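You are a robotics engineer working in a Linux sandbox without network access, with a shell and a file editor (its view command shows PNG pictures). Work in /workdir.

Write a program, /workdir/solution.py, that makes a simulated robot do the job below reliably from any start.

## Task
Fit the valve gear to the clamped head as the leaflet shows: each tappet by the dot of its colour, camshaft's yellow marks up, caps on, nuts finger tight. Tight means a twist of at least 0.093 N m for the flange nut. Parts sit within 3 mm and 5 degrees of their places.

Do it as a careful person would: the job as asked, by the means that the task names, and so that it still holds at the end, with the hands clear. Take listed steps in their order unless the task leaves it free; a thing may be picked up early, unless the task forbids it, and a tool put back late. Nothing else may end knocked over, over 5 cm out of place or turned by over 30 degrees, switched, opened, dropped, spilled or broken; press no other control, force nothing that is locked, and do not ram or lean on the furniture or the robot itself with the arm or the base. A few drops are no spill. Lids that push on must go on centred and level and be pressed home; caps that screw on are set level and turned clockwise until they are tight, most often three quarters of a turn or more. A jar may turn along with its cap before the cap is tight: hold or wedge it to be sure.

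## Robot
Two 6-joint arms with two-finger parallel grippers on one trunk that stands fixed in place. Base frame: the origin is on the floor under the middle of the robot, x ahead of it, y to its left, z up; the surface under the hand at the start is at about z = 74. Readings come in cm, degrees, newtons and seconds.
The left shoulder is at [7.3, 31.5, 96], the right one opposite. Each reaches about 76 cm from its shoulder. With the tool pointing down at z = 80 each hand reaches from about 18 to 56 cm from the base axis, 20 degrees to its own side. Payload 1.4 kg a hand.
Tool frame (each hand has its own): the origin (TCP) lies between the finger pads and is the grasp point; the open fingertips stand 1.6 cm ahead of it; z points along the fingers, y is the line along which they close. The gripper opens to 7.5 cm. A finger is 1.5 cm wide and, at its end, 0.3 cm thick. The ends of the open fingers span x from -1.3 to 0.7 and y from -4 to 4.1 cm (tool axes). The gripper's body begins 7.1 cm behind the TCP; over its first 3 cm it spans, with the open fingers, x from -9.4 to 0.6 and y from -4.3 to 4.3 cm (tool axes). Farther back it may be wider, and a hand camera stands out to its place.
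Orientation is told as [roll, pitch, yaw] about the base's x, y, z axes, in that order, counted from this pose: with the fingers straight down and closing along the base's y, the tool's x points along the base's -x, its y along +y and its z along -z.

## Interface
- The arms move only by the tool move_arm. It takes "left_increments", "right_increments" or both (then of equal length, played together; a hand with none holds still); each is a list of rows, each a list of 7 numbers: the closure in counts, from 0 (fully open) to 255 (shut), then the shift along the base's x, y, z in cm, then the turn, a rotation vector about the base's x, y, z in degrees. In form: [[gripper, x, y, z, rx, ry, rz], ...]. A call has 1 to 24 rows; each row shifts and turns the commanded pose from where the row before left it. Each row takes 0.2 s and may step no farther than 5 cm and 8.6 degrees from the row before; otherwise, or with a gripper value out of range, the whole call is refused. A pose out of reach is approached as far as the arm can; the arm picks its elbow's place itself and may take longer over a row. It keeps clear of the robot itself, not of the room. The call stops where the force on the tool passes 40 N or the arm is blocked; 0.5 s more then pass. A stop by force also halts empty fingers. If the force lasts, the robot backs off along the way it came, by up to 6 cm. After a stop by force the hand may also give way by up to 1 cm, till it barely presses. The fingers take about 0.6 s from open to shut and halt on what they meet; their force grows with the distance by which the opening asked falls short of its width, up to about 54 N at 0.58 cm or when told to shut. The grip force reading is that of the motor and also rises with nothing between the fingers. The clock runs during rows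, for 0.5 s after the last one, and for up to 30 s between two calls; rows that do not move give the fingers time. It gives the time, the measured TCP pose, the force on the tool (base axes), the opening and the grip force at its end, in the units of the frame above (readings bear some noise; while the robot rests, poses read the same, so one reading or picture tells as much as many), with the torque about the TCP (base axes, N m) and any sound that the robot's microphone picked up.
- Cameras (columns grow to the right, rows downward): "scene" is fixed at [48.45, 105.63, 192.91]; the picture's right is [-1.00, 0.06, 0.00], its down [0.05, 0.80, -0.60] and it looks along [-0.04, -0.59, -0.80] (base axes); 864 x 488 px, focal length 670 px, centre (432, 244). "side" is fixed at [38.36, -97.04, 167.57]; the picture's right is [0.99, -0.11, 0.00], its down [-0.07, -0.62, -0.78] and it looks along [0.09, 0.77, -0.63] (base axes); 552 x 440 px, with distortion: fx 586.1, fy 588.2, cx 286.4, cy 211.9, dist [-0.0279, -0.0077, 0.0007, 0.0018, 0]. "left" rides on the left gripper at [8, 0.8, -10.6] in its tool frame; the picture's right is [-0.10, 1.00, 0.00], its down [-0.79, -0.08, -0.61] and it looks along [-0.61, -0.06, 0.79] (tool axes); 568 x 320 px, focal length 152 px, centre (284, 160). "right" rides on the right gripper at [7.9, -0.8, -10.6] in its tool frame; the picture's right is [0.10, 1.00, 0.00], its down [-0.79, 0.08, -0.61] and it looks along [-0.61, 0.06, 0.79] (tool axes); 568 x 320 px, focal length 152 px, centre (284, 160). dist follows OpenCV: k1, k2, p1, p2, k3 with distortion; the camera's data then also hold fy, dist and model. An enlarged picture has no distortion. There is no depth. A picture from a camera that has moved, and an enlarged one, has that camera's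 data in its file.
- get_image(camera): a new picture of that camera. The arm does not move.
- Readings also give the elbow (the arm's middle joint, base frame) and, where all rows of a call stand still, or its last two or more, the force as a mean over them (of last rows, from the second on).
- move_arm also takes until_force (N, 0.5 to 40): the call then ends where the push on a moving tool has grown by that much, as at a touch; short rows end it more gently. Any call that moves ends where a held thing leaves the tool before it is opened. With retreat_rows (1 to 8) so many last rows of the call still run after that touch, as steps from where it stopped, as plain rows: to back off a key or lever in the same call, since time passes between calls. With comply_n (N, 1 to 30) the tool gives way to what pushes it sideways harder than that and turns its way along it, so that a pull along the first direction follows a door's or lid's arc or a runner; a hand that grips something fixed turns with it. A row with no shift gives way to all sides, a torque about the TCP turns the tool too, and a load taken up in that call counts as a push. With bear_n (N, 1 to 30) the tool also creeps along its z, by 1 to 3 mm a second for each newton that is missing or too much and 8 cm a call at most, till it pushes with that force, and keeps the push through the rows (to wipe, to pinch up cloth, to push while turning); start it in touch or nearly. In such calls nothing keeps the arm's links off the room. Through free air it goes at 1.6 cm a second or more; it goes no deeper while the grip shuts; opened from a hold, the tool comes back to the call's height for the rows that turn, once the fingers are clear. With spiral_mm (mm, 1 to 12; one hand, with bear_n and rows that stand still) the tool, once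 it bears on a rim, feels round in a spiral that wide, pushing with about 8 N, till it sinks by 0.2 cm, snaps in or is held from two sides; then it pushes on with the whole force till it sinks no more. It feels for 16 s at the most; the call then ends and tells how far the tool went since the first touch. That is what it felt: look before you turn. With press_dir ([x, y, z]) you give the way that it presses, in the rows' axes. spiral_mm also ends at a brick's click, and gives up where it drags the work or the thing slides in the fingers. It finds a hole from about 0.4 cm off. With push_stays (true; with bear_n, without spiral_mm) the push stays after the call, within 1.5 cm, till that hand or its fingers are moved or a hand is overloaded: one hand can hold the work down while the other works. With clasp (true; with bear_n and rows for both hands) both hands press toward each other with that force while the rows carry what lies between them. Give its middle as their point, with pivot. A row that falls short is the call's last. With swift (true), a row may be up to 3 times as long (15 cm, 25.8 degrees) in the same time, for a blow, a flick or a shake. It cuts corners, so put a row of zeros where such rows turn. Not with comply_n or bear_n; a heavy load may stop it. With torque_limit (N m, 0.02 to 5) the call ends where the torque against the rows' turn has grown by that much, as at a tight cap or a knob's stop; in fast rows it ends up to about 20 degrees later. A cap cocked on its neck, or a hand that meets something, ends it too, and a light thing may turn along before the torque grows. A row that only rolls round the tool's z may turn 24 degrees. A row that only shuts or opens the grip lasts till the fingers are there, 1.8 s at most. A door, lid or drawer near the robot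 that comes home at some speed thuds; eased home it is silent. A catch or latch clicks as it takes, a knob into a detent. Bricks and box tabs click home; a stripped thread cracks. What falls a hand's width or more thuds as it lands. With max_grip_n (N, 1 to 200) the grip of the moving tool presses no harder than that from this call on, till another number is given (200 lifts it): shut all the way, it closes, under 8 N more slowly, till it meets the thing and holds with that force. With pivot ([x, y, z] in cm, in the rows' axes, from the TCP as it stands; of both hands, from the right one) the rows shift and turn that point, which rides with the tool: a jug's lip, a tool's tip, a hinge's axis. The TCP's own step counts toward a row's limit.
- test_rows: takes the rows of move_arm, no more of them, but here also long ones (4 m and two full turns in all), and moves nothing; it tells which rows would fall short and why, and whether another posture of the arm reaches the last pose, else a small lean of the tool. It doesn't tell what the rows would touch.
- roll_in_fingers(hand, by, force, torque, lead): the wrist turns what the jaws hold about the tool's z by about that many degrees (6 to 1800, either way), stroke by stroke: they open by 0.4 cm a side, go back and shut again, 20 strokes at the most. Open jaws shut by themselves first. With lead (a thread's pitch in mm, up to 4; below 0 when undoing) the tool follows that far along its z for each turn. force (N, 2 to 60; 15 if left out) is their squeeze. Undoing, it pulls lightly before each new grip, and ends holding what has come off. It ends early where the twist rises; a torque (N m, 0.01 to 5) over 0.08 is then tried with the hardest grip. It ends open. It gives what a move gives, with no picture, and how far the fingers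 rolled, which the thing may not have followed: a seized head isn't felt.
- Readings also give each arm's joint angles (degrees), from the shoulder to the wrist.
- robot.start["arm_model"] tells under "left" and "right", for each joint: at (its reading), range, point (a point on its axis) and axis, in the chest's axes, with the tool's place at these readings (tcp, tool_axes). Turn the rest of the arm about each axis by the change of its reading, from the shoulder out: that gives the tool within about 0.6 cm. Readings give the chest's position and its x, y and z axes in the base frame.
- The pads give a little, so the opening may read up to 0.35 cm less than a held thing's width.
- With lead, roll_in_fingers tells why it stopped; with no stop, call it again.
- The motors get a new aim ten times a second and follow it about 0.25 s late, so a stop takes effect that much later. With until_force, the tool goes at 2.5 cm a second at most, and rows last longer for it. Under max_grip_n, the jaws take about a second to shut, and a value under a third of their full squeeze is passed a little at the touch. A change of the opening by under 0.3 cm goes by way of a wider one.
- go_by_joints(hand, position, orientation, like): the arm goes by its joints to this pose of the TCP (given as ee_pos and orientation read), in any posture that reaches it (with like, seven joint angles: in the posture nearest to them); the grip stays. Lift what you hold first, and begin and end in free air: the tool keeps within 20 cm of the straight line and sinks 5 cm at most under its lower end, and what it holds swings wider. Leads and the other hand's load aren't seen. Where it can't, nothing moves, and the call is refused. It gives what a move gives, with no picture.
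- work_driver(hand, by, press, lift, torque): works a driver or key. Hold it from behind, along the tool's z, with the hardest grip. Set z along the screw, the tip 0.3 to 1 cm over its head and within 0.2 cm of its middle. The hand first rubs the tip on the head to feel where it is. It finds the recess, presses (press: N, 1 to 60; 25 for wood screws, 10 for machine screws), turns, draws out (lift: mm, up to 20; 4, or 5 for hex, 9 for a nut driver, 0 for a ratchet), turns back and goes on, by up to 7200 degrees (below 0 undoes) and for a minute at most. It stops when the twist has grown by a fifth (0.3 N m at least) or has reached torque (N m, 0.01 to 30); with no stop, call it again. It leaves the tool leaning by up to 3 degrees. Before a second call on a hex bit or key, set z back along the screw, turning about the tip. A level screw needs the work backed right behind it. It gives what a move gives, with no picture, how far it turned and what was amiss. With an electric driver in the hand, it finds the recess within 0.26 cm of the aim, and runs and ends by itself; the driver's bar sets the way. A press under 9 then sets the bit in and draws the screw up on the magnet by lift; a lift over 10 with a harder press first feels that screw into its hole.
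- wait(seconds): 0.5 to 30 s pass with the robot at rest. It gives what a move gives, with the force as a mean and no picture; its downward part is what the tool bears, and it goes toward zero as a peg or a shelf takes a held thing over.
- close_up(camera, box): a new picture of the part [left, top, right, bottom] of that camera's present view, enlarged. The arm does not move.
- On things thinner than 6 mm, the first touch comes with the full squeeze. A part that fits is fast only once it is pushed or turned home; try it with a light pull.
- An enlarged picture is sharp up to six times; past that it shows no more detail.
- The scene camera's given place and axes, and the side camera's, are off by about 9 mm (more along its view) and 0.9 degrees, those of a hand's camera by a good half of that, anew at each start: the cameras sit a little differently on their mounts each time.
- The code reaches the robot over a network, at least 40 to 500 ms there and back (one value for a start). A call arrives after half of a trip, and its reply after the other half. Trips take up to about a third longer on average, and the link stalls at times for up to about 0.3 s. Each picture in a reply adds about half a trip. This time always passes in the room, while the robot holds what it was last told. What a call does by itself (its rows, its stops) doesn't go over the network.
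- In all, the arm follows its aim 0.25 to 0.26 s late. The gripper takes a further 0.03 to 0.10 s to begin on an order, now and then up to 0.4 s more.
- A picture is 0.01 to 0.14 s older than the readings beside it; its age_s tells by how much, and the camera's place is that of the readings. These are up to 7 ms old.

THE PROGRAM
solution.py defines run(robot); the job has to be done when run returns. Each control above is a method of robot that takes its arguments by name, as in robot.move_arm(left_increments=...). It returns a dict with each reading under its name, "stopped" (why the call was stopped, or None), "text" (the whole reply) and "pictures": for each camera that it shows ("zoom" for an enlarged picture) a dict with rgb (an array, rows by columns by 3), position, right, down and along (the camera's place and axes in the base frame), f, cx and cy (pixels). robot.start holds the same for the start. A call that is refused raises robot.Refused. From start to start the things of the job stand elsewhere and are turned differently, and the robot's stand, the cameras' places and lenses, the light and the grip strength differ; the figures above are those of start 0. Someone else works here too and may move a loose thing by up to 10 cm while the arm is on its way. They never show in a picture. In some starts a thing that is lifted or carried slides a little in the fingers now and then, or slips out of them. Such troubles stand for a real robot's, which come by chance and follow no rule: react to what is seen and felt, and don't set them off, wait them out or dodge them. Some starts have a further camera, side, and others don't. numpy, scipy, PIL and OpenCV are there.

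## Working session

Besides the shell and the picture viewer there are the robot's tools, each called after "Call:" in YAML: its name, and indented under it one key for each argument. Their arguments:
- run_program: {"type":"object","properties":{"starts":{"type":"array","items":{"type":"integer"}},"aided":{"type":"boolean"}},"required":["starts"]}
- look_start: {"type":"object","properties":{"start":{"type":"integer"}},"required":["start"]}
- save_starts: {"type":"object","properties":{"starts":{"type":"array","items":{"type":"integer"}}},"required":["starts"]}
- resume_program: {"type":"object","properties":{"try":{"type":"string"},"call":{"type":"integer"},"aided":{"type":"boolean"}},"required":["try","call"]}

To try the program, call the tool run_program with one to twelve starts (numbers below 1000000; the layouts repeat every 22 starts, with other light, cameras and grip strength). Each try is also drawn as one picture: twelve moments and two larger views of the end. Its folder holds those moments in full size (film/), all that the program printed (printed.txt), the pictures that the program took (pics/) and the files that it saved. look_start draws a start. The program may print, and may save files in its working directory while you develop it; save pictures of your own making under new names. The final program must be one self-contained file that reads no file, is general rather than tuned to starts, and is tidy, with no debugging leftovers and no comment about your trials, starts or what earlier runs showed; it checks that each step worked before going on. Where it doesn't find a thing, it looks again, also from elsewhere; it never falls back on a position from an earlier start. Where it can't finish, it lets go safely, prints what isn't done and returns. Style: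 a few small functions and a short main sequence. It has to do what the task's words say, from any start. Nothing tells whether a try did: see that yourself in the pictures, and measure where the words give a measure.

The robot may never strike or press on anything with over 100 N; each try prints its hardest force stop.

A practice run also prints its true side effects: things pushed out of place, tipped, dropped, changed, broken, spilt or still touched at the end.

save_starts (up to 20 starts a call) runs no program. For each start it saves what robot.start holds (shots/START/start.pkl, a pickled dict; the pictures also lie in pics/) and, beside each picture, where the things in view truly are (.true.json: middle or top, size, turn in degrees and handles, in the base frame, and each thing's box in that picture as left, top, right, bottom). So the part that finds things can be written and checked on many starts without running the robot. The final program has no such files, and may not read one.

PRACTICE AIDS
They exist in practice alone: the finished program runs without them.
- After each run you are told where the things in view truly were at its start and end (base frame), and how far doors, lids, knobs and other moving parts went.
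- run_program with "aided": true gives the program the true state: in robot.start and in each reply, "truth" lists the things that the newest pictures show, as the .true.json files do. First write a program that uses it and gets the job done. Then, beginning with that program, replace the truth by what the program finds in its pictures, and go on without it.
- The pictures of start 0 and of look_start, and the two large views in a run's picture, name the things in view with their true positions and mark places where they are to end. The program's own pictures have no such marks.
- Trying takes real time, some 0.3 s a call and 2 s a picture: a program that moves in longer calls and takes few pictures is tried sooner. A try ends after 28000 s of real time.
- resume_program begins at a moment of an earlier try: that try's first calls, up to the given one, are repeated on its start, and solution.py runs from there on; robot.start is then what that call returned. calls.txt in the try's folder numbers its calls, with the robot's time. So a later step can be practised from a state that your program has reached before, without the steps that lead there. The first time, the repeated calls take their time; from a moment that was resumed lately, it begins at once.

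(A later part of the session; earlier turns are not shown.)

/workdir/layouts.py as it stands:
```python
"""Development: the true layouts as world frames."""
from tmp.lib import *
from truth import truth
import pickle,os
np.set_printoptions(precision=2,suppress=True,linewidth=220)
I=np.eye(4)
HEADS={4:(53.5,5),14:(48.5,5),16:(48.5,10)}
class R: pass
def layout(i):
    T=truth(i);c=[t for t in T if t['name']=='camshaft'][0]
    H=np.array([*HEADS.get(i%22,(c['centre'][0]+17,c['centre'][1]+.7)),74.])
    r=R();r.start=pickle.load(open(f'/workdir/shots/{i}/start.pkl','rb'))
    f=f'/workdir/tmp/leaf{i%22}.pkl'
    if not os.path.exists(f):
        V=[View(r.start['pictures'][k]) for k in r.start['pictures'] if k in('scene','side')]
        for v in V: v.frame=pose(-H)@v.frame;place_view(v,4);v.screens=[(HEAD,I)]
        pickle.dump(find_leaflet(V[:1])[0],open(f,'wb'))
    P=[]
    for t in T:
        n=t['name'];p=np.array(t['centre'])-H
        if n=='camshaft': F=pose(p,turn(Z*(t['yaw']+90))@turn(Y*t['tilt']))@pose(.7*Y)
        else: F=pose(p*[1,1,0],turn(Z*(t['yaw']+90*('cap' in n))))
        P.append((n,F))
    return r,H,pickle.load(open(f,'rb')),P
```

Call:
run_program:
  starts: [45,46,48,49,51,52,54,58,59,60,62,63]

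```text
start 45: the program ran to its end; ended at 3185 s after 1744 calls; force stops 0; side effects: none; picture: runs/034_start45/film.png
truly, at the start (base frame, cm): camshaft middle [26.5, -0.7, 77.9], turned -90.0 degrees; silver tappet middle [27.0, 26.5, 75.3], turned -16.0 degrees; black tappet middle [37.2, 45.1, 75.3], turned 73.0 degrees; black tappet middle [45.6, 25.0, 75.3], turned -95.0 degrees; silver tappet middle [32.0, 34.4, 75.3], turned -74.0 degrees; silver tappet middle [47.6, 36.1, 75.3], turned -65.0 degrees; black tappet middle [37.8, 29.8, 75.3], turned -94.0 degrees; black tappet middle [55.8, 30.7, 75.3], turned 73.0 degrees; silver tappet middle [56.8, 20.6, 75.3], turned -159.0 degrees; camshaft cap middle [45.2, -36.0, 75.0], turned -16.0 degrees; camshaft cap middle [61.0, -29.6, 75.0], turned -145.0 degrees; camshaft cap middle [51.4, -44.5, 75.0], turned 6.0 degrees; flange nut middle [25.3, -27.6, 74.7], turned 5.0 degrees; flange nut middle [37.5, -31.3, 74.7], turned 115.0 degrees; flange nut middle [29.0, -33.1, 74.7], turned 139.0 degrees; flange nut middle [37.6, -38.5, 74.7], turned -179.0 degrees
truly, at the end (base frame, cm): camshaft middle [43.5, -0.8, 85.0], turned -90.0 degrees; silver tappet middle [43.5, -16.0, 81.7], turned -154.0 degrees; black tappet middle [43.5, -6.7, 81.7], turned -67.0 degrees; black tappet middle [43.5, 11.9, 81.7], turned 54.0 degrees; silver tappet middle [43.5, 2.6, 81.7], turned -54.0 degrees; silver tappet middle [43.5, -2.6, 81.7], turned -166.0 degrees; black tappet middle [43.5, 6.7, 81.7], turned -124.0 degrees; black tappet middle [43.5, -11.9, 81.7], turned 23.0 degrees; silver tappet middle [43.5, 16.0, 81.7], turned 141.0 degrees; camshaft cap middle [43.5, -19.5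, 86.0], turned -91.0 degrees; camshaft cap middle [43.5, 19.5, 86.0], turned 90.0 degrees; camshaft cap middle [43.5, 0.0, 86.0], turned 90.0 degrees; flange nut middle [46.2, 19.5, 87.6], turned 136.0 degrees; flange nut middle [46.2, -19.5, 87.6], turned -159.0 degrees; flange nut middle [40.8, -19.5, 87.6], turned -175.0 degrees; flange nut middle [40.8, 0.0, 87.6], turned -124.0 degrees
205 black tappet at x = 0, y = -6.7: something was in the hand's way
1744 The valve gear is fitted.

start 46: the program ran to its end; ended at 3174 s after 1796 calls; force stops 0; side effects: none; picture: runs/034_start46/film.png
truly, at the start (base frame, cm): camshaft middle [21.5, -0.7, 77.9], turned -90.0 degrees; silver tappet middle [29.7, 25.0, 75.3], turned -82.0 degrees; black tappet middle [19.3, 32.4, 75.3], turned -162.0 degrees; black tappet middle [40.4, 24.4, 75.3], turned -138.0 degrees; silver tappet middle [28.1, 33.7, 75.3], turned -81.0 degrees; silver tappet middle [43.0, 36.6, 75.3], turned -154.0 degrees; black tappet middle [23.9, 25.6, 75.3], turned 142.0 degrees; black tappet middle [44.2, 43.7, 75.3], turned 27.0 degrees; silver tappet middle [49.1, 24.8, 75.3], turned 94.0 degrees; camshaft cap middle [50.1, -25.0, 75.0], turned -127.0 degrees; camshaft cap middle [53.6, -38.2, 75.0], turned -107.0 degrees; camshaft cap middle [51.5, -50.8, 75.0], turned -2.0 degrees; flange nut middle [27.0, -27.3, 74.7], turned 50.0 degrees; flange nut middle [35.6, -27.4, 74.7], turned 30.0 degrees; flange nut middle [18.9, -33.6, 74.7], turned 18.0 degrees; flange nut middle [43.4, -37.5, 74.7], turned 89.0 degrees
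truly, at the end (base frame, cm): camshaft middle [38.5, -0.8, 85.0], turned -90.0 degrees; silver tappet middle [38.5, 16.0, 81.7], turned 68.0 degrees; black tappet middle [38.5, 6.7, 81.7], turned -72.0 degrees; black tappet middle [38.5, 11.9, 81.7], turned 1.0 degrees; silver tappet middle [38.5, 2.6, 81.7], turned -41.0 degrees; silver tappet middle [38.5, -16.0, 81.7], turned -174.0 degrees; black tappet middle [38.5, -6.7, 81.7], turned -178.0 degrees; black tappet middle [38.5, -11.9, 81.7], turned -13.0 degrees; silver tappet middle [38.5, -2.6, 81.7], turned -66.0 degrees; camshaft cap middle [38.5, 19.5, 86.0], turned 90.0 degrees; camshaft cap middle [38.5, 0.0, 86.0], turned -90.0 degrees; camshaft cap middle [38.5, -19.5, 86.0], turned 90.0 degrees; flange nut middle [35.8, -19.5, 87.6], turned -178.0 degrees; flange nut middle [41.2, 19.5, 87.6], turned -21.0 degrees; flange nut middle [35.8, 19.5, 87.6], turned 148.0 degrees; flange nut middle [41.2, -19.5, 87.6], turned -171.0 degrees
1796 The valve gear is fitted.

start 48: the program ran to its end; ended at 641 s after 356 calls; force stops 0; side effects: none; picture: runs/034_start48/film.png
truly, at the start (base frame, cm): camshaft middle [28.3, 9.1, 76.0], turned -96.0 degrees; silver tappet middle [33.1, 36.5, 75.3], turned -20.0 degrees; black tappet middle [43.4, 50.7, 75.3], turned 46.0 degrees; black tappet middle [52.2, 35.0, 75.3], turned -90.0 degrees; silver tappet middle [50.4, 48.7, 75.3], turned -114.0 degrees; silver tappet middle [52.2, 41.4, 75.3], turned -90.0 degrees; black tappet middle [45.6, 38.2, 75.3], turned 117.0 degrees; black tappet middle [57.6, 42.7, 75.3], turned -67.0 degrees; silver tappet middle [63.2, 35.4, 75.3], turned 170.0 degrees; camshaft cap middle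 [63.6, -24.3, 75.0], turned 133.0 degrees; camshaft cap middle [57.0, -30.0, 75.0], turned -94.0 degrees; camshaft cap middle [53.6, -42.1, 75.0], turned -179.0 degrees; flange nut middle [43.2, -14.2, 74.7], turned -110.0 degrees; flange nut middle [50.5, -19.5, 74.7], turned 97.0 degrees; flange nut middle [39.7, -28.5, 74.7], turned 165.0 degrees; flange nut middle [47.0, -30.0, 74.7], turned -63.0 degrees
truly, at the end (base frame, cm): camshaft middle [28.3, 9.1, 76.0], turned -96.0 degrees; silver tappet middle [33.1, 36.5, 75.3], turned -20.0 degrees; black tappet middle [53.5, -1.7, 81.7], turned -63.0 degrees; black tappet middle [53.5, 16.9, 81.7], turned -110.0 degrees; silver tappet middle [53.5, -11.0, 81.7], turned -154.0 degrees; silver tappet middle [52.2, 41.4, 75.3], turned -90.0 degrees; black tappet middle [53.5, 11.7, 81.7], turned 46.0 degrees; black tappet middle [53.5, -6.9, 81.7], turned -118.0 degrees; silver tappet middle [63.2, 35.4, 75.3], turned 170.0 degrees; camshaft cap middle [63.6, -24.3, 75.0], turned 133.0 degrees; camshaft cap middle [57.0, -30.0, 75.0], turned -94.0 degrees; camshaft cap middle [53.6, -42.1, 75.0], turned -179.0 degrees; flange nut middle [43.2, -14.2, 74.7], turned -110.0 degrees; flange nut middle [50.5, -19.5, 74.7], turned 97.0 degrees; flange nut middle [39.7, -28.5, 74.7], turned 165.0 degrees; flange nut middle [47.0, -30.0, 74.7], turned -63.0 degrees
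353 silver tappet at x = 0, y = -2.6: no hand could reach one
354 silver tappet at x = 0, y = -2.6: no hand could reach one
354 silver tappet at x = 0, y = -2.6: no hand could reach one
354 silver tappet at x = 0, y = -2.6: no hand could reach one
354 silver tappet at x = 0, y = -2.6: no hand could reach one
354 silver tappet at x = 0, y = -2.6: no hand could reach one
354 silver tappet at x = 0, y = -2.6: no hand could reach one
354 silver tappet at x = 0, y = -2.6: no hand could reach one
354 silver tappet at x = 0, y = -2.6: no hand could reach one
354 silver tappet at x = 0, y = -2.6: no hand could reach one
354 silver tappet at x = 0, y = -2.6: no hand could reach one
354 silver tappet at x = 0, y = -2.6: no hand could reach one
354 silver tappet at x = 0, y = -2.6: no hand could reach one
354 silver tappet at x = 0, y = -2.6: no hand could reach one
354 silver tappet at x = 0, y = -2.6: no hand could reach one
354 silver tappet at x = 0, y = -2.6: no hand could reach one
354 silver tappet at x = 0, y = -2.6: no hand could reach one
354 silver tappet at x = 0, y = -2.6: no hand could reach one
354 silver tappet at x = 0, y = -2.6: no hand could reach one
354 silver tappet at x = 0, y = -2.6: no hand could reach one
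356 Not done: silver tappet at x = 0, y = -2.6; silver tappet at x = 0, y = 2.6; silver tappet at x = 0, y = 16; camshaft at x = 0, y = 0; cap at x = 0, y = 0; cap at x = 0, y = -19.5; cap at x = 0, y = 19.5; nut at x = 2.7, y = 0; nut at x = -2.7, y = 0; nut at x = 2.7, y = -19.5; nut at x = -2.7, y = -19.5; nut at x = 2.7, y = 19.5; nut at x = -2.7, y = 19.5

start 49: the program ran to its end; ended at 72 s after 54 calls; force stops 0; side effects: none; picture: runs/034_start49/film.png
truly, at the start (base frame, cm): camshaft middle [26.5, 4.3, 77.9], turned -90.0 degrees; silver tappet middle [24.1, 32.1, 75.3], turned 28.0 degrees; black tappet middle [30.9, 46.8, 75.3], turned 34.0 degrees; black tappet middle [44.7, 38.2, 75.3], turned 73.0 degrees; silver tappet middle [32.2, 40.4, 75.3], turned -80.0 degrees; silver tappet middle [54.1, 48.8, 75.3], turned -156.0 degrees; black tappet middle [30.5, 31.4, 75.3], turned -98.0 degrees; black tappet middle [67.9, 33.2, 75.3], turned 131.0 degrees; silver tappet middle [53.3, 34.3, 75.3], turned 73.0 degrees; camshaft cap middle [49.5, -25.1, 75.0], turned -74.0 degrees; camshaft cap middle [47.8, -36.4, 75.0], turned -76.0 degrees; camshaft cap middle [59.8, -40.0, 75.0], turned 120.0 degrees; flange nut middle [21.6, -20.3, 74.7], turned -173.0 degrees; flange nut middle [37.5, -26.8, 74.7], turned -116.0 degrees; flange nut middle [32.9, -17.5, 74.7], turned -8.0 degrees; flange nut middle [33.3, -30.4, 74.7], turned -164.0 degrees
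truly, at the end (base frame, cm): camshaft middle [26.5, 4.3, 77.9], turned -90.0 degrees; silver tappet middle [24.1, 32.1, 75.3], turned 28.0 degrees; black tappet middle [30.9, 46.8, 75.3], turned 34.0 degrees; black tappet middle [44.7, 38.2, 75.3], turned 73.0 degrees; silver tappet middle [32.2, 40.4, 75.3], turned -80.0 degrees; silver tappet middle [54.1, 48.8, 75.3], turned -156.0 degrees; black tappet middle [30.5, 31.4, 75.3], turned -98.0 degrees; black tappet middle [67.9, 33.2, 75.3], turned 131.0 degrees; silver tappet middle [53.3, 34.3, 75.3], turned 73.0 degrees; camshaft cap middle [49.5, -25.1, 75.0], turned -74.0 degrees; camshaft cap middle [47.8, -36.4, 75.0], turned -76.0 degrees; camshaft cap middle [59.8, -40.0, 75.0], turned 120.0 degrees; flange nut middle [21.6, -20.3, 74.7], turned -173.0 degrees; flange nut middle [37.5, -26.8, 74.7], turned -116.0 degrees; flange nut middle [32.9, -17.5, 74.7], turned -8.0 degrees; flange nut middle [33.3, -30.4, 74.7], turned -164.0 degrees
54 black tappet at x = 0, y = -11.9: there was no free way
54 black tappet at x = 0, y = -11.9: there was no free way
54 black tappet at x = 0, y = -11.9: there was no free way
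54 black tappet at x = 0, y = -11.9: there was no free way
54 black tappet at x = 0, y = -11.9: there was no free way
54 black tappet at x = 0, y = -11.9: there was no free way
54 black tappet at x = 0, y = -11.9: there was no free way
54 black tappet at x = 0, y = -11.9: there was no free way
54 black tappet at x = 0, y = -11.9: there was no free way
54 black tappet at x = 0, y = -11.9: there was no free way
54 black tappet at x = 0, y = -11.9: there was no free way
54 black tappet at x = 0, y = -11.9: there was no free way
54 black tappet at x = 0, y = -11.9: there was no free way
54 black tappet at x = 0, y = -11.9: there was no free way
54 black tappet at x = 0, y = -11.9: there was no free way
54 black tappet at x = 0, y = -11.9: there was no free way
54 black tappet at x = 0, y = -11.9: there was no free way
54 black tappet at x = 0, y = -11.9: there was no free way
54 black tappet at x = 0, y = -11.9: there was no free way
54 black tappet at x = 0, y = -11.9: there was no free way
54 Not done: black tappet at x = 0, y = -11.9; black tappet at x = 0, y = -6.7; black tappet at x = 0, y = 6.7; black tappet at x = 0, y = 11.9; silver tappet at x = 0, y = -16; silver tappet at x = 0, y = -2.6; silver tappet at x = 0, y = 2.6; silver tappet at x = 0, y = 16; camshaft at x = 0, y = 0; cap at x = 0, y = 0; cap at x = 0, y = -19.5; cap at x = 0, y = 19.5; nut at x = 2.7, y = 0; nut at x = -2.7, y = 0; nut at x = 2.7, y = -19.5; nut at x = -2.7, y = -19.5; nut at x = 2.7, y = 19.5; nut at x = -2.7, y = 19.5

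start 51: the program ran to its end; ended at 793 s after 371 calls; force stops 0; side effects: none; picture: runs/034_start51/film.png
truly, at the start (base frame, cm): camshaft middle [36.5, 4.3, 77.9], turned -90.0 degrees; silver tappet middle [32.2, 37.4, 75.3], turned -98.0 degrees; black tappet middle [40.8, 31.1, 75.3], turned -87.0 degrees; black tappet middle [65.4, 16.8, 75.3], turned 53.0 degrees; silver tappet middle [34.1, 44.7, 75.3], turned -89.0 degrees; silver tappet middle [53.1, 49.7, 75.3], turned -121.0 degrees; black tappet middle [41.4, 40.0, 75.3], turned -121.0 degrees; black tappet middle [71.7, 39.5, 75.3], turned -157.0 degrees; silver tappet middle [64.2, 29.9, 75.3], turned -13.0 degrees; camshaft cap middle [61.1, -22.4, 75.0], turned -56.0 degrees; camshaft cap middle [66.7, -33.6, 75.0], turned -24.0 degrees; camshaft cap middle [56.3, -42.5, 75.0], turned 142.0 degrees; flange nut middle [41.9, -16.9, 74.7], turned 18.0 degrees; flange nut middle [37.9, -22.7, 74.7], turned -90.0 degrees; flange nut middle [45.4, -25.0, 74.7], turned -132.0 degrees; flange nut middle [54.7, -22.5, 74.7], turned -58.0 degrees
truly, at the end (base frame, cm): camshaft middle [36.5, 4.3, 77.9], turned -90.0 degrees; silver tappet middle [32.2, 37.4, 75.3], turned -98.0 degrees; black tappet middle [53.5, -1.7, 81.7], turned 164.0 degrees; black tappet middle [53.5, 16.9, 81.7], turned 43.0 degrees; silver tappet middle [34.1, 44.7, 75.3], turned -89.0 degrees; silver tappet middle [53.5, -11.0, 81.7], turned 149.0 degrees; black tappet middle [53.5, -6.9, 81.7], turned -111.0 degrees; black tappet middle [53.5, 11.7, 81.7], turned 142.0 degrees; silver tappet middle [64.2, 29.9, 75.3], turned -13.0 degrees; camshaft cap middle [61.1, -22.4, 75.0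], turned -56.0 degrees; camshaft cap middle [66.7, -33.6, 75.0], turned -24.0 degrees; camshaft cap middle [56.3, -42.5, 75.0], turned 142.0 degrees; flange nut middle [41.9, -16.9, 74.7], turned 18.0 degrees; flange nut middle [37.9, -22.7, 74.7], turned -90.0 degrees; flange nut middle [45.4, -25.0, 74.7], turned -132.0 degrees; flange nut middle [54.7, -22.5, 74.7], turned -58.0 degrees
367 silver tappet at x = 0, y = -2.6: no hand could reach one
368 silver tappet at x = 0, y = -2.6: no hand could reach one
369 silver tappet at x = 0, y = -2.6: no hand could reach one
369 silver tappet at x = 0, y = -2.6: no hand could reach one
369 silver tappet at x = 0, y = -2.6: no hand could reach one
369 silver tappet at x = 0, y = -2.6: no hand could reach one
369 silver tappet at x = 0, y = -2.6: no hand could reach one
369 silver tappet at x = 0, y = -2.6: no hand could reach one
369 silver tappet at x = 0, y = -2.6: no hand could reach one
369 silver tappet at x = 0, y = -2.6: no hand could reach one
369 silver tappet at x = 0, y = -2.6: no hand could reach one
369 silver tappet at x = 0, y = -2.6: no hand could reach one
369 silver tappet at x = 0, y = -2.6: no hand could reach one
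369 silver tappet at x = 0, y = -2.6: no hand could reach one
369 silver tappet at x = 0, y = -2.6: no hand could reach one
369 silver tappet at x = 0, y = -2.6: no hand could reach one
369 silver tappet at x = 0, y = -2.6: no hand could reach one
369 silver tappet at x = 0, y = -2.6: no hand could reach one
369 silver tappet at x = 0, y = -2.6: no hand could reach one
369 silver tappet at x = 0, y = -2.6: no hand could reach one
371 Not done: silver tappet at x = 0, y = -2.6; silver tappet at x = 0, y = 2.6; silver tappet at x = 0, y = 16; camshaft at x = 0, y = 0; cap at x = 0, y = 0; cap at x = 0, y = -19.5; cap at x = 0, y = 19.5; nut at x = 2.7, y = 0; nut at x = -2.7, y = 0; nut at x = 2.7, y = -19.5; nut at x = -2.7, y = -19.5; nut at x = 2.7, y = 19.5; nut at x = -2.7, y = 19.5

start 52: the program ran to its end; ended at 3542 s after 1789 calls; force stops 0; side effects: none; picture: runs/034_start52/film.png
truly, at the start (base frame, cm): camshaft middle [31.5, -0.7, 77.9], turned -90.0 degrees; silver tappet middle [31.7, 26.2, 75.3], turned 145.0 degrees; black tappet middle [31.6, 36.2, 75.3], turned 18.0 degrees; black tappet middle [46.9, 26.8, 75.3], turned -106.0 degrees; silver tappet middle [28.7, 44.7, 75.3], turned -150.0 degrees; silver tappet middle [57.5, 38.2, 75.3], turned -67.0 degrees; black tappet middle [50.1, 37.2, 75.3], turned -67.0 degrees; black tappet middle [49.0, 48.5, 75.3], turned -125.0 degrees; silver tappet middle [52.5, 30.7, 75.3], turned -101.0 degrees; camshaft cap middle [62.7, -25.7, 75.0], turned 2.0 degrees; camshaft cap middle [68.3, -35.4, 75.0], turned -78.0 degrees; camshaft cap middle [46.2, -38.6, 75.0], turned 117.0 degrees; flange nut middle [27.8, -28.5, 74.7], turned -69.0 degrees; flange nut middle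 [34.7, -26.8, 74.7], turned 144.0 degrees; flange nut middle [35.0, -31.8, 74.7], turned 91.0 degrees; flange nut middle [39.6, -33.3, 74.7], turned 41.0 degrees
truly, at the end (base frame, cm): camshaft middle [48.5, -0.8, 85.0], turned -90.0 degrees; silver tappet middle [48.5, -16.0, 81.7], turned 18.0 degrees; black tappet middle [48.5, 6.7, 81.7], turned 59.0 degrees; black tappet middle [48.5, 11.9, 81.7], turned 174.0 degrees; silver tappet middle [48.5, 2.6, 81.7], turned -180.0 degrees; silver tappet middle [48.5, 16.0, 81.7], turned -157.0 degrees; black tappet middle [48.5, -6.7, 81.7], turned -77.0 degrees; black tappet middle [48.5, -11.9, 81.7], turned 135.0 degrees; silver tappet middle [48.5, -2.6, 81.7], turned -131.0 degrees; camshaft cap middle [48.5, 19.5, 86.0], turned 89.0 degrees; camshaft cap middle [48.5, -19.5, 86.0], turned -90.0 degrees; camshaft cap middle [48.5, 0.0, 86.0], turned 90.0 degrees; flange nut middle [51.2, 19.5, 87.6], turned 13.0 degrees; flange nut middle [45.8, 19.5, 87.6], turned -167.0 degrees; flange nut middle [45.8, -19.5, 87.6], turned -168.0 degrees; flange nut middle [45.8, 0.0, 87.6], turned -174.0 degrees
407 silver tappet at x = 0, y = -2.6: something was in the hand's way
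1789 The valve gear is fitted.

start 54: the program ran to its end; ended at 1849 s after 1133 calls; force stops 0; side effects: none; picture: runs/034_start54/film.png
truly, at the start (base frame, cm): camshaft middle [41.5, -0.7, 77.9], turned -90.0 degrees; silver tappet middle [35.9, 13.9, 75.3], turned 128.0 degrees; black tappet middle [38.7, 32.5, 75.3], turned 177.0 degrees; black tappet middle [55.8, 29.0, 75.3], turned -69.0 degrees; silver tappet middle [50.3, 44.7, 75.3], turned -166.0 degrees; silver tappet middle [43.7, 31.1, 75.3], turned -177.0 degrees; black tappet middle [39.2, 25.4, 75.3], turned -95.0 degrees; black tappet middle [70.6, 39.1, 75.3], turned -67.0 degrees; silver tappet middle [66.9, 23.7, 75.3], turned 139.0 degrees; camshaft cap middle [67.8, -28.1, 75.0], turned -21.0 degrees; camshaft cap middle [72.6, -45.2, 75.0], turned 19.0 degrees; camshaft cap middle [54.6, -52.5, 75.0], turned -84.0 degrees; flange nut middle [43.8, -29.1, 74.7], turned 88.0 degrees; flange nut middle [40.3, -29.7, 74.7], turned -170.0 degrees; flange nut middle [55.8, -26.9, 74.7], turned -34.0 degrees; flange nut middle [45.5, -38.4, 74.7], turned -62.0 degrees
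truly, at the end (base frame, cm): camshaft middle [41.5, -0.7, 77.9], turned -90.0 degrees; silver tappet middle [35.9, 13.9, 75.3], turned 128.0 degrees; black tappet middle [58.5, -6.7, 81.7], turned -177.0 degrees; black tappet middle [58.5, -11.9, 81.7], turned -12.0 degrees; silver tappet middle [50.3, 44.7, 75.3], turned -166.0 degrees; silver tappet middle [58.5, -16.0, 81.7], turned 13.0 degrees; black tappet middle [58.5, 11.9, 81.7], turned -44.0 degrees; black tappet middle [58.5, 6.7, 81.7], turned -98.0 degrees; silver tappet middle [66.9, 23.7, 75.3], turned 139.0 degrees; camshaft cap middle [67.8, -28.1, 75.0], turned -21.0 degrees; camshaft cap middle [72.6, -45.2, 75.0], turned 19.0 degrees; camshaft cap middle [54.6, -52.5, 75.0], turned -84.0 degrees; flange nut middle [43.8, -29.1, 74.7], turned 88.0 degrees; flange nut middle [40.3, -29.7, 74.7], turned -170.0 degrees; flange nut middle [55.8, -26.9, 74.7], turned -34.0 degrees; flange nut middle [45.5, -38.4, 74.7], turned -62.0 degrees
356 black tappet at x = 0, y = -11.9: it didn't sit down
437 black tappet at x = 0, y = -6.7: it wasn't where it had been seen
1131 silver tappet at x = 0, y = -2.6: no hand could reach one
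1132 silver tappet at x = 0, y = -2.6: no hand could reach one
1132 silver tappet at x = 0, y = -2.6: no hand could reach one
1132 silver tappet at x = 0, y = -2.6: no hand could reach one
1132 silver tappet at x = 0, y = -2.6: no hand could reach one
1132 silver tappet at x = 0, y = -2.6: no hand could reach one
1132 silver tappet at x = 0, y = -2.6: no hand could reach one
1132 silver tappet at x = 0, y = -2.6: no hand could reach one
1132 silver tappet at x = 0, y = -2.6: no hand could reach one
1132 silver tappet at x = 0, y = -2.6: no hand could reach one
1132 silver tappet at x = 0, y = -2.6: no hand could reach one
1132 silver tappet at x = 0, y = -2.6: no hand could reach one
1132 silver tappet at x = 0, y = -2.6: no hand could reach one
1132 silver tappet at x = 0, y = -2.6: no hand could reach one
1132 silver tappet at x = 0, y = -2.6: no hand could reach one
1132 silver tappet at x = 0, y = -2.6: no hand could reach one
1132 silver tappet at x = 0, y = -2.6: no hand could reach one
1132 silver tappet at x = 0, y = -2.6: no hand could reach one
1132 silver tappet at x = 0, y = -2.6: no hand could reach one
1132 silver tappet at x = 0, y = -2.6: no hand could reach one
1133 Not done: silver tappet at x = 0, y = -2.6; silver tappet at x = 0, y = 2.6; silver tappet at x = 0, y = 16; camshaft at x = 0, y = 0; cap at x = 0, y = 0; cap at x = 0, y = -19.5; cap at x = 0, y = 19.5; nut at x = 2.7, y = 0; nut at x = -2.7, y = 0; nut at x = 2.7, y = -19.5; nut at x = -2.7, y = -19.5; nut at x = 2.7, y = 19.5; nut at x = -2.7, y = 19.5

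start 58: the program ran to its end; ended at 3304 s after 1757 calls; force stops 0; side effects: none; picture: runs/034_start58/film.png
truly, at the start (base frame, cm): camshaft middle [26.1, 4.7, 76.0], turned 89.0 degrees; silver tappet middle [27.7, 35.7, 75.3], turned 104.0 degrees; black tappet middle [33.7, 43.2, 75.3], turned -27.0 degrees; black tappet middle [46.8, 31.1, 75.3], turned 60.0 degrees; silver tappet middle [44.4, 41.8, 75.3], turned -44.0 degrees; silver tappet middle [50.5, 40.0, 75.3], turned -128.0 degrees; black tappet middle [37.5, 17.4, 75.3], turned 10.0 degrees; black tappet middle [59.1, 38.3, 75.3], turned -128.0 degrees; silver tappet middle [57.1, 32.3, 75.3], turned 121.0 degrees; camshaft cap middle [51.3, -26.4, 75.0], turned -118.0 degrees; camshaft cap middle [69.1, -26.8, 75.0], turned 55.0 degrees; camshaft cap middle [57.9, -41.1, 75.0], turned -12.0 degrees; flange nut middle [28.0, -21.3, 74.7], turned 122.0 degrees; flange nut middle [45.8, -18.9, 74.7], turned 32.0 degrees; flange nut middle [39.5, -19.4, 74.7], turned -100.0 degrees; flange nut middle [34.2, -19.4, 74.7], turned -34.0 degrees
truly, at the end (base frame, cm): camshaft middle [48.5, 4.4, 85.0], turned -90.0 degrees; silver tappet middle [48.5, 7.6, 81.7], turned 174.0 degrees; black tappet middle [48.5, -1.7, 81.7], turned -167.0 degrees; black tappet middle [48.5, 11.7, 81.7], turned 90.0 degrees; silver tappet middle [48.5, 2.4, 81.7], turned -77.0 degrees; silver tappet middle [48.5, -11.0, 81.7], turned -158.0 degrees; black tappet middle [48.5, 16.9, 81.7], turned -30.0 degrees; black tappet middle [48.5, -6.9, 81.7], turned 162.0 degrees; silver tappet middle [48.5, 21.0, 81.7], turned 61.0 degrees; camshaft cap middle [48.5, 5.0, 86.0], turned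 -90.0 degrees; camshaft cap middle [48.5, 24.5, 86.0], turned -91.0 degrees; camshaft cap middle [48.5, -14.5, 86.0], turned 90.0 degrees; flange nut middle [45.8, 5.0, 87.6], turned -129.0 degrees; flange nut middle [45.8, 24.5, 87.6], turned -80.0 degrees; flange nut middle [51.2, 24.5, 87.6], turned -48.0 degrees; flange nut middle [51.2, 5.0, 87.6], turned -8.0 degrees
665 cap at x = 0, y = 19.5: it stood differently from how it had seemed
1757 The valve gear is fitted.

start 59: the program ran to its end; ended at 909 s after 453 calls; force stops 0; side effects: none; picture: runs/034_start59/film.png
truly, at the start (base frame, cm): camshaft middle [36.5, 4.3, 77.9], turned -90.0 degrees; silver tappet middle [42.4, 31.6, 75.3], turned 55.0 degrees; black tappet middle [32.1, 36.0, 75.3], turned 50.0 degrees; black tappet middle [63.6, 21.1, 75.3], turned -73.0 degrees; silver tappet middle [35.0, 41.7, 75.3], turned 79.0 degrees; silver tappet middle [53.9, 50.5, 75.3], turned 132.0 degrees; black tappet middle [55.8, 33.4, 75.3], turned -70.0 degrees; black tappet middle [55.9, 41.0, 75.3], turned -132.0 degrees; silver tappet middle [63.8, 29.5, 75.3], turned 73.0 degrees; camshaft cap middle [68.7, -21.2, 75.0], turned 140.0 degrees; camshaft cap middle [65.2, -34.6, 75.0], turned 30.0 degrees; camshaft cap middle [56.5, -36.9, 75.0], turned 121.0 degrees; flange nut middle [30.0, -14.6, 74.7], turned -58.0 degrees; flange nut middle [44.6, -17.1, 74.7], turned -110.0 degrees; flange nut middle [42.7, -21.8, 74.7], turned -50.0 degrees; flange nut middle [58.6, -29.9, 74.7], turned -40.0 degrees
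truly, at the end (base frame, cm): camshaft middle [36.5, 4.3, 77.9], turned -90.0 degrees; silver tappet middle [42.4, 31.6, 75.3], turned 55.0 degrees; black tappet middle [53.5, 11.7, 81.7], turned -60.0 degrees; black tappet middle [53.5, 16.9, 81.7], turned -94.0 degrees; silver tappet middle [35.0, 41.7, 75.3], turned 79.0 degrees; silver tappet middle [53.5, -11.0, 81.7], turned 32.0 degrees; black tappet middle [53.5, -1.7, 81.7], turned -100.0 degrees; black tappet middle [53.5, -6.9, 81.7], turned -161.0 degrees; silver tappet middle [63.8, 29.5, 75.3], turned 73.0 degrees; camshaft cap middle [68.7, -21.2, 75.0], turned 140.0 degrees; camshaft cap middle [65.2, -34.6, 75.0], turned 30.0 degrees; camshaft cap middle [56.5, -36.9, 75.0], turned 121.0 degrees; flange nut middle [30.0, -14.6, 74.7], turned -58.0 degrees; flange nut middle [44.6, -17.1, 74.7], turned -110.0 degrees; flange nut middle [42.7, -21.8, 74.7], turned -50.0 degrees; flange nut middle [58.6, -29.9, 74.7], turned -40.0 degrees
449 silver tappet at x = 0, y = -2.6: no hand could reach one
450 silver tappet at x = 0, y = -2.6: no hand could reach one
451 silver tappet at x = 0, y = -2.6: no hand could reach one
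451 silver tappet at x = 0, y = -2.6: no hand could reach one
451 silver tappet at x = 0, y = -2.6: no hand could reach one
451 silver tappet at x = 0, y = -2.6: no hand could reach one
451 silver tappet at x = 0, y = -2.6: no hand could reach one
451 silver tappet at x = 0, y = -2.6: no hand could reach one
451 silver tappet at x = 0, y = -2.6: no hand could reach one
451 silver tappet at x = 0, y = -2.6: no hand could reach one
451 silver tappet at x = 0, y = -2.6: no hand could reach one
451 silver tappet at x = 0, y = -2.6: no hand could reach one
451 silver tappet at x = 0, y = -2.6: no hand could reach one
451 silver tappet at x = 0, y = -2.6: no hand could reach one
451 silver tappet at x = 0, y = -2.6: no hand could reach one
451 silver tappet at x = 0, y = -2.6: no hand could reach one
451 silver tappet at x = 0, y = -2.6: no hand could reach one
451 silver tappet at x = 0, y = -2.6: no hand could reach one
451 silver tappet at x = 0, y = -2.6: no hand could reach one
451 silver tappet at x = 0, y = -2.6: no hand could reach one
453 Not done: silver tappet at x = 0, y = -2.6; silver tappet at x = 0, y = 2.6; silver tappet at x = 0, y = 16; camshaft at x = 0, y = 0; cap at x = 0, y = 0; cap at x = 0, y = -19.5; cap at x = 0, y = 19.5; nut at x = 2.7, y = 0; nut at x = -2.7, y = 0; nut at x = 2.7, y = -19.5; nut at x = -2.7, y = -19.5; nut at x = 2.7, y = 19.5; nut at x = -2.7, y = 19.5

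start 60: the program ran to its end; ended at 3686 s after 1934 calls; force stops 0; side effects: none; picture: runs/034_start60/film.png
truly, at the start (base frame, cm): camshaft middle [25.4, 2.2, 76.0], turned -96.0 degrees; silver tappet middle [33.5, 42.1, 75.3], turned 113.0 degrees; black tappet middle [28.3, 48.4, 75.3], turned 12.0 degrees; black tappet middle [49.6, 35.8, 75.3], turned 159.0 degrees; silver tappet middle [32.1, 34.4, 75.3], turned -60.0 degrees; silver tappet middle [59.7, 49.1, 75.3], turned -121.0 degrees; black tappet middle [38.0, 34.7, 75.3], turned -4.0 degrees; black tappet middle [59.4, 42.8, 75.3], turned -17.0 degrees; silver tappet middle [61.7, 27.3, 75.3], turned 156.0 degrees; camshaft cap middle [61.1, -12.6, 75.0], turned -67.0 degrees; camshaft cap middle [56.5, -24.8, 75.0], turned -134.0 degrees; camshaft cap middle [59.5, -40.6, 75.0], turned 99.0 degrees; flange nut middle [35.0, -15.6, 74.7], turned 128.0 degrees; flange nut middle [53.3, -18.5, 74.7], turned 36.0 degrees; flange nut middle [36.7, -31.8, 74.7], turned 114.0 degrees; flange nut middle [45.9, -30.0, 74.7], turned 144.0 degrees
truly, at the end (base frame, cm): camshaft middle [48.5, 9.4, 85.0], turned -90.0 degrees; silver tappet middle [48.5, 7.4, 81.7], turned -76.0 degrees; black tappet middle [48.5, -1.9, 81.7], turned -149.0 degrees; black tappet middle [48.5, 21.9, 81.7], turned -10.0 degrees; silver tappet middle [48.5, 12.6, 81.7], turned -20.0 degrees; silver tappet middle [48.5, -6.0, 81.7], turned 148.0 degrees; black tappet middle [48.5, 3.3, 81.7], turned -124.0 degrees; black tappet middle [48.5, 16.7, 81.7], turned -47.0 degrees; silver tappet middle [48.5, 26.0, 81.7], turned 106.0 degrees; camshaft cap middle [48.5, 29.5, 86.0], turned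 90.0 degrees; camshaft cap middle [48.5, -9.5, 86.0], turned -91.0 degrees; camshaft cap middle [48.5, 10.0, 86.0], turned 91.0 degrees; flange nut middle [51.2, 10.0, 87.6], turned -177.0 degrees; flange nut middle [45.8, 29.5, 87.6], turned -126.0 degrees; flange nut middle [45.8, -9.5, 87.6], turned -88.0 degrees; flange nut middle [51.2, -9.5, 87.6], turned -137.0 degrees
347 black tappet at x = 0, y = 11.9: it wouldn't go in
771 cap at x = 0, y = 19.5: it wasn't where it had been seen
1934 The valve gear is fitted.

start 62: the program ran to its end; ended at 515 s after 255 calls; force stops 0; side effects: none; picture: runs/034_start62/film.png
truly, at the start (base frame, cm): camshaft middle [31.5, -20.7, 77.9], turned -90.0 degrees; silver tappet middle [37.4, -2.1, 75.3], turned 124.0 degrees; black tappet middle [26.5, 10.8, 75.3], turned 84.0 degrees; black tappet middle [48.5, 5.6, 75.3], turned -10.0 degrees; silver tappet middle [32.4, 7.3, 75.3], turned -64.0 degrees; silver tappet middle [56.3, 17.7, 75.3], turned 61.0 degrees; black tappet middle [42.6, 10.7, 75.3], turned 32.0 degrees; black tappet middle [74.4, 6.7, 75.3], turned 109.0 degrees; silver tappet middle [57.5, 6.3, 75.3], turned 125.0 degrees; camshaft cap middle [60.5, -49.5, 75.0], turned -22.0 degrees; camshaft cap middle [49.1, -56.5, 75.0], turned -33.0 degrees; camshaft cap middle [49.8, -67.1, 75.0], turned -156.0 degrees; flange nut middle [47.5, -46.0, 74.7], turned 155.0 degrees; flange nut middle [40.2, -43.4, 74.7], turned -53.0 degrees; flange nut middle [42.6, -50.3, 74.7], turned -75.0 degrees; flange nut middle [37.6, -56.4, 74.7], turned 107.0 degrees
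truly, at the end (base frame, cm): camshaft middle [31.5, -20.7, 77.9], turned -90.0 degrees; silver tappet middle [37.4, -2.1, 75.3], turned 124.0 degrees; black tappet middle [48.5, -31.9, 81.7], turned -15.0 degrees; black tappet middle [48.5, -13.3, 81.7], turned -40.0 degrees; silver tappet middle [32.4, 7.3, 75.3], turned -64.0 degrees; silver tappet middle [56.3, 17.7, 75.3], turned 61.0 degrees; black tappet middle [48.5, -26.7, 81.7], turned -18.0 degrees; black tappet middle [74.4, 6.7, 75.3], turned 109.0 degrees; silver tappet middle [57.5, 6.3, 75.3], turned 125.0 degrees; camshaft cap middle [60.5, -49.5, 75.0], turned -22.0 degrees; camshaft cap middle [49.1, -56.5, 75.0], turned -33.0 degrees; camshaft cap middle [49.8, -67.1, 75.0], turned -156.0 degrees; flange nut middle [47.5, -46.0, 74.7], turned 155.0 degrees; flange nut middle [40.2, -43.4, 74.7], turned -53.0 degrees; flange nut middle [42.6, -50.3, 74.7], turned -75.0 degrees; flange nut middle [37.6, -56.4, 74.7], turned 107.0 degrees
250 black tappet at x = 0, y = 11.9: it stood differently from how it had seemed
251 black tappet at x = 0, y = 11.9: no hand could reach one
252 black tappet at x = 0, y = 11.9: no hand could reach one
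253 black tappet at x = 0, y = 11.9: no hand could reach one
254 black tappet at x = 0, y = 11.9: no hand could reach one
254 black tappet at x = 0, y = 11.9: no hand could reach one
254 black tappet at x = 0, y = 11.9: no hand could reach one
254 black tappet at x = 0, y = 11.9: no hand could reach one
254 black tappet at x = 0, y = 11.9: no hand could reach one
254 black tappet at x = 0, y = 11.9: no hand could reach one
254 black tappet at x = 0, y = 11.9: no hand could reach one
254 black tappet at x = 0, y = 11.9: no hand could reach one
254 black tappet at x = 0, y = 11.9: no hand could reach one
254 black tappet at x = 0, y = 11.9: no hand could reach one
254 black tappet at x = 0, y = 11.9: no hand could reach one
254 black tappet at x = 0, y = 11.9: no hand could reach one
254 black tappet at x = 0, y = 11.9: no hand could reach one
254 black tappet at x = 0, y = 11.9: no hand could reach one
254 black tappet at x = 0, y = 11.9: no hand could reach one
254 black tappet at x = 0, y = 11.9: no hand could reach one
255 Not done: black tappet at x = 0, y = 11.9; silver tappet at x = 0, y = -16; silver tappet at x = 0, y = -2.6; silver tappet at x = 0, y = 2.6; silver tappet at x = 0, y = 16; camshaft at x = 0, y = 0; cap at x = 0, y = 0; cap at x = 0, y = -19.5; cap at x = 0, y = 19.5; nut at x = 2.7, y = 0; nut at x = -2.7, y = 0; nut at x = 2.7, y = -19.5; nut at x = -2.7, y = -19.5; nut at x = 2.7, y = 19.5; nut at x = -2.7, y = 19.5

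start 63: the program ran to its end; ended at 3524 s after 1726 calls; force stops 0; side effects: none; picture: runs/034_start63/film.png
truly, at the start (base frame, cm): camshaft middle [31.5, 19.3, 77.9], turned -90.0 degrees; silver tappet middle [30.5, 45.3, 75.3], turned -130.0 degrees; black tappet middle [30.5, 60.5, 75.3], turned -76.0 degrees; black tappet middle [49.4, 48.6, 75.3], turned 98.0 degrees; silver tappet middle [56.0, 45.7, 75.3], turned -120.0 degrees; silver tappet middle [47.6, 55.3, 75.3], turned -178.0 degrees; black tappet middle [37.7, 43.6, 75.3], turned -116.0 degrees; black tappet middle [66.1, 54.6, 75.3], turned 11.0 degrees; silver tappet middle [62.4, 41.4, 75.3], turned -161.0 degrees; camshaft cap middle [55.9, -7.0, 75.0], turned -95.0 degrees; camshaft cap middle [63.9, -12.8, 75.0], turned 155.0 degrees; camshaft cap middle [53.6, -18.2, 75.0], turned 39.0 degrees; flange nut middle [37.7, -8.9, 74.7], turned 44.0 degrees; flange nut middle [36.1, -2.0, 74.7], turned 6.0 degrees; flange nut middle [28.6, -11.8, 74.7], turned -77.0 degrees; flange nut middle [40.2, -2.7, 74.7], turned -44.0 degrees
truly, at the end (base frame, cm): camshaft middle [48.5, 19.3, 85.0], turned -90.0 degrees; silver tappet middle [48.5, 4.0, 81.7], turned -140.0 degrees; black tappet middle [48.5, 8.1, 81.7], turned 174.0 degrees; black tappet middle [48.5, 13.3, 81.7], turned 67.0 degrees; silver tappet middle [48.5, 22.6, 81.7], turned -150.0 degrees; silver tappet middle [48.5, 17.4, 81.7], turned 62.0 degrees; black tappet middle [48.5, 26.7, 81.7], turned 134.0 degrees; black tappet middle [48.5, 31.9, 81.7], turned 11.0 degrees; silver tappet middle [48.5, 36.0, 81.7], turned -126.0 degrees; camshaft cap middle [48.5, 0.5, 86.0], turned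 -90.0 degrees; camshaft cap middle [48.5, 39.5, 86.0], turned -90.0 degrees; camshaft cap middle [48.5, 20.0, 86.0], turned 90.0 degrees; flange nut middle [51.2, 20.0, 87.6], turned 137.0 degrees; flange nut middle [45.8, 20.0, 87.6], turned 175.0 degrees; flange nut middle [51.2, 39.5, 87.6], turned 34.0 degrees; flange nut middle [45.8, 39.5, 87.6], turned -25.0 degrees
239 black tappet at x = 0, y = 11.9: it stood differently from how it had seemed
455 silver tappet at x = 0, y = 16: it wasn't where it had been seen
1726 The valve gear is fitted.
```

```bash
cd /workdir && wc -l src/*.py && cat pt.sh && cat plan_test.py && ls runs | tail -20
```

```text
  264 src/a_geo.py
   49 src/b_kin.py
  198 src/c_shapes.py
  210 src/d_arm.py
  241 src/e_find.py
  133 src/f_plan.py
  390 src/g_bench.py
  352 src/h_job.py
 1837 total
python3 -c "import dev;dev.load()"
(python3 plan_test.py 0 1 2 3 4 5 6 7 8 9 10 > tmp/p1.txt & python3 plan_test.py 11 12 13 14 15 16 17 18 19 20 21 > tmp/p2.txt; wait); cat tmp/p1.txt tmp/p2.txt | sed 's/|bla/|b/g;s/|sil/|s/g;s/|nut/|n/g;s/|cap/|c/g;s/array//g'
"""Development: plans whole jobs on the true layouts, with routes, without a robot."""
from layouts import *
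import tmp.lib as lib,time,sys
KN={'black tappet':BLACK,'silver tappet':SILVER,'camshaft':SHAFT,'camshaft cap':CAPS,'flange nut':NUTS}
def seats():
    dots=[SILVER,BLACK,BLACK,SILVER]*2
    S=[Seat(k,(0,y,6.4)) for k in(BLACK,SILVER) for y,d in zip(BORES,dots) if d is k]+[Seat(SHAFT,(0,0,BEARING))]
    return S+[Seat(CAPS,(0,y,BEARING)) for y in(0,19.5,-19.5)]+[Seat(NUTS,(x,y,13)) for y in(0,19.5,-19.5) for x in(2.7,-2.7)]
def jump(b,a,T,out):
    P=hand_points(round(a.opening,1))
    if a.part: P=np.vstack([P,carry(a.held,a.part.kind.shape.points[::7])])
    r=route_to(a,T,P,b.things(a.part))
    if r is None: out.append('NOROUTE')
    a.joints=a.joints_at(T)
for i in map(int,sys.argv[1:]):
    r,H,L,P=layout(i);b=Bench(r);b.head=H;b.leaflet=L
    for a in b.arms: a.stand=pose(-H)@a.stand;a.joints=a.joints_at(pose(-H)@PARKED[a.side])
    b.parts=[Part(KN[n],F) for n,F in P]
    if i==4: b.parts[[p.kind for p in b.parts].index(SHAFT)].frame@=turned(180*Y)
    t0=time.process_time();out=[]
    for s in seats():
        if not b.loose(s.kind):
            if s.kind is not NUTS: out.append('none');continue
            b.parts.append(Part(NUTS,pose([-8,-33,0])))
        out.append('|'+s.kind.name[:3])
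        for hop in range(5):
            e=Errand(b,s,0)
            try: p,g,firm,_=e.first_grip();(a,rel),*_=g.items()
            except Mishap: out.append('FAIL'+str([q.frame[:2,3].round() for q in b.loose(s.kind)]));b.parts.remove(b.loose(s.kind)[0]);break
            if len(g)>1: out.append('BOTH');p.frame=s.frame;p.fitted=True;break
            a.opening=s.kind.span;jump(b,a,backed(p.frame@rel,3.8),out);a.joints=a.joints_at(p.frame@rel)
            a.part,a.held,a.opening=p,inv(rel),s.kind.width
            w=e.way_to_seat(a) if firm else None
            out.append(a.side[0].upper()+('' if firm else '~%d/%.2f'%(90-angle_between((p.frame@rel)[:3,1],Z),room_around(carry(p.frame@rel,hand_points(s.kind.span)),b.things()))))
            if w:
                jump(b,a,raised(w[1],s.kind.mouth+3)@rel,out);p.frame=s.frame;p.fitted=True;a.part=None
                if w[0]: out.append(str(w[0]))
                break
            try: F=e.best_stopover(a)
            except Mishap: out.append('NOSPOT');a.part=None;b.parts.remove(p);break
            jump(b,a,raised(F,3)@rel,out);p.frame=F;a.part=None;out.append('(%d,%d,%d)'%tuple(F[:3,3].round())+(str(turn_of(F).round()) if s.kind is SHAFT else ''))
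    print(i,H[:2],' '.join(out),'%.0fs'%(time.process_time()-t0),flush=True)
033_start12
033_start14
033_start15
033_start18
033_start3
033_start4
033_start7
033_start9
034_start45
034_start46
034_start48
034_start49
034_start51
034_start52
034_start54
034_start58
034_start59
034_start60
034_start62
034_start63
```

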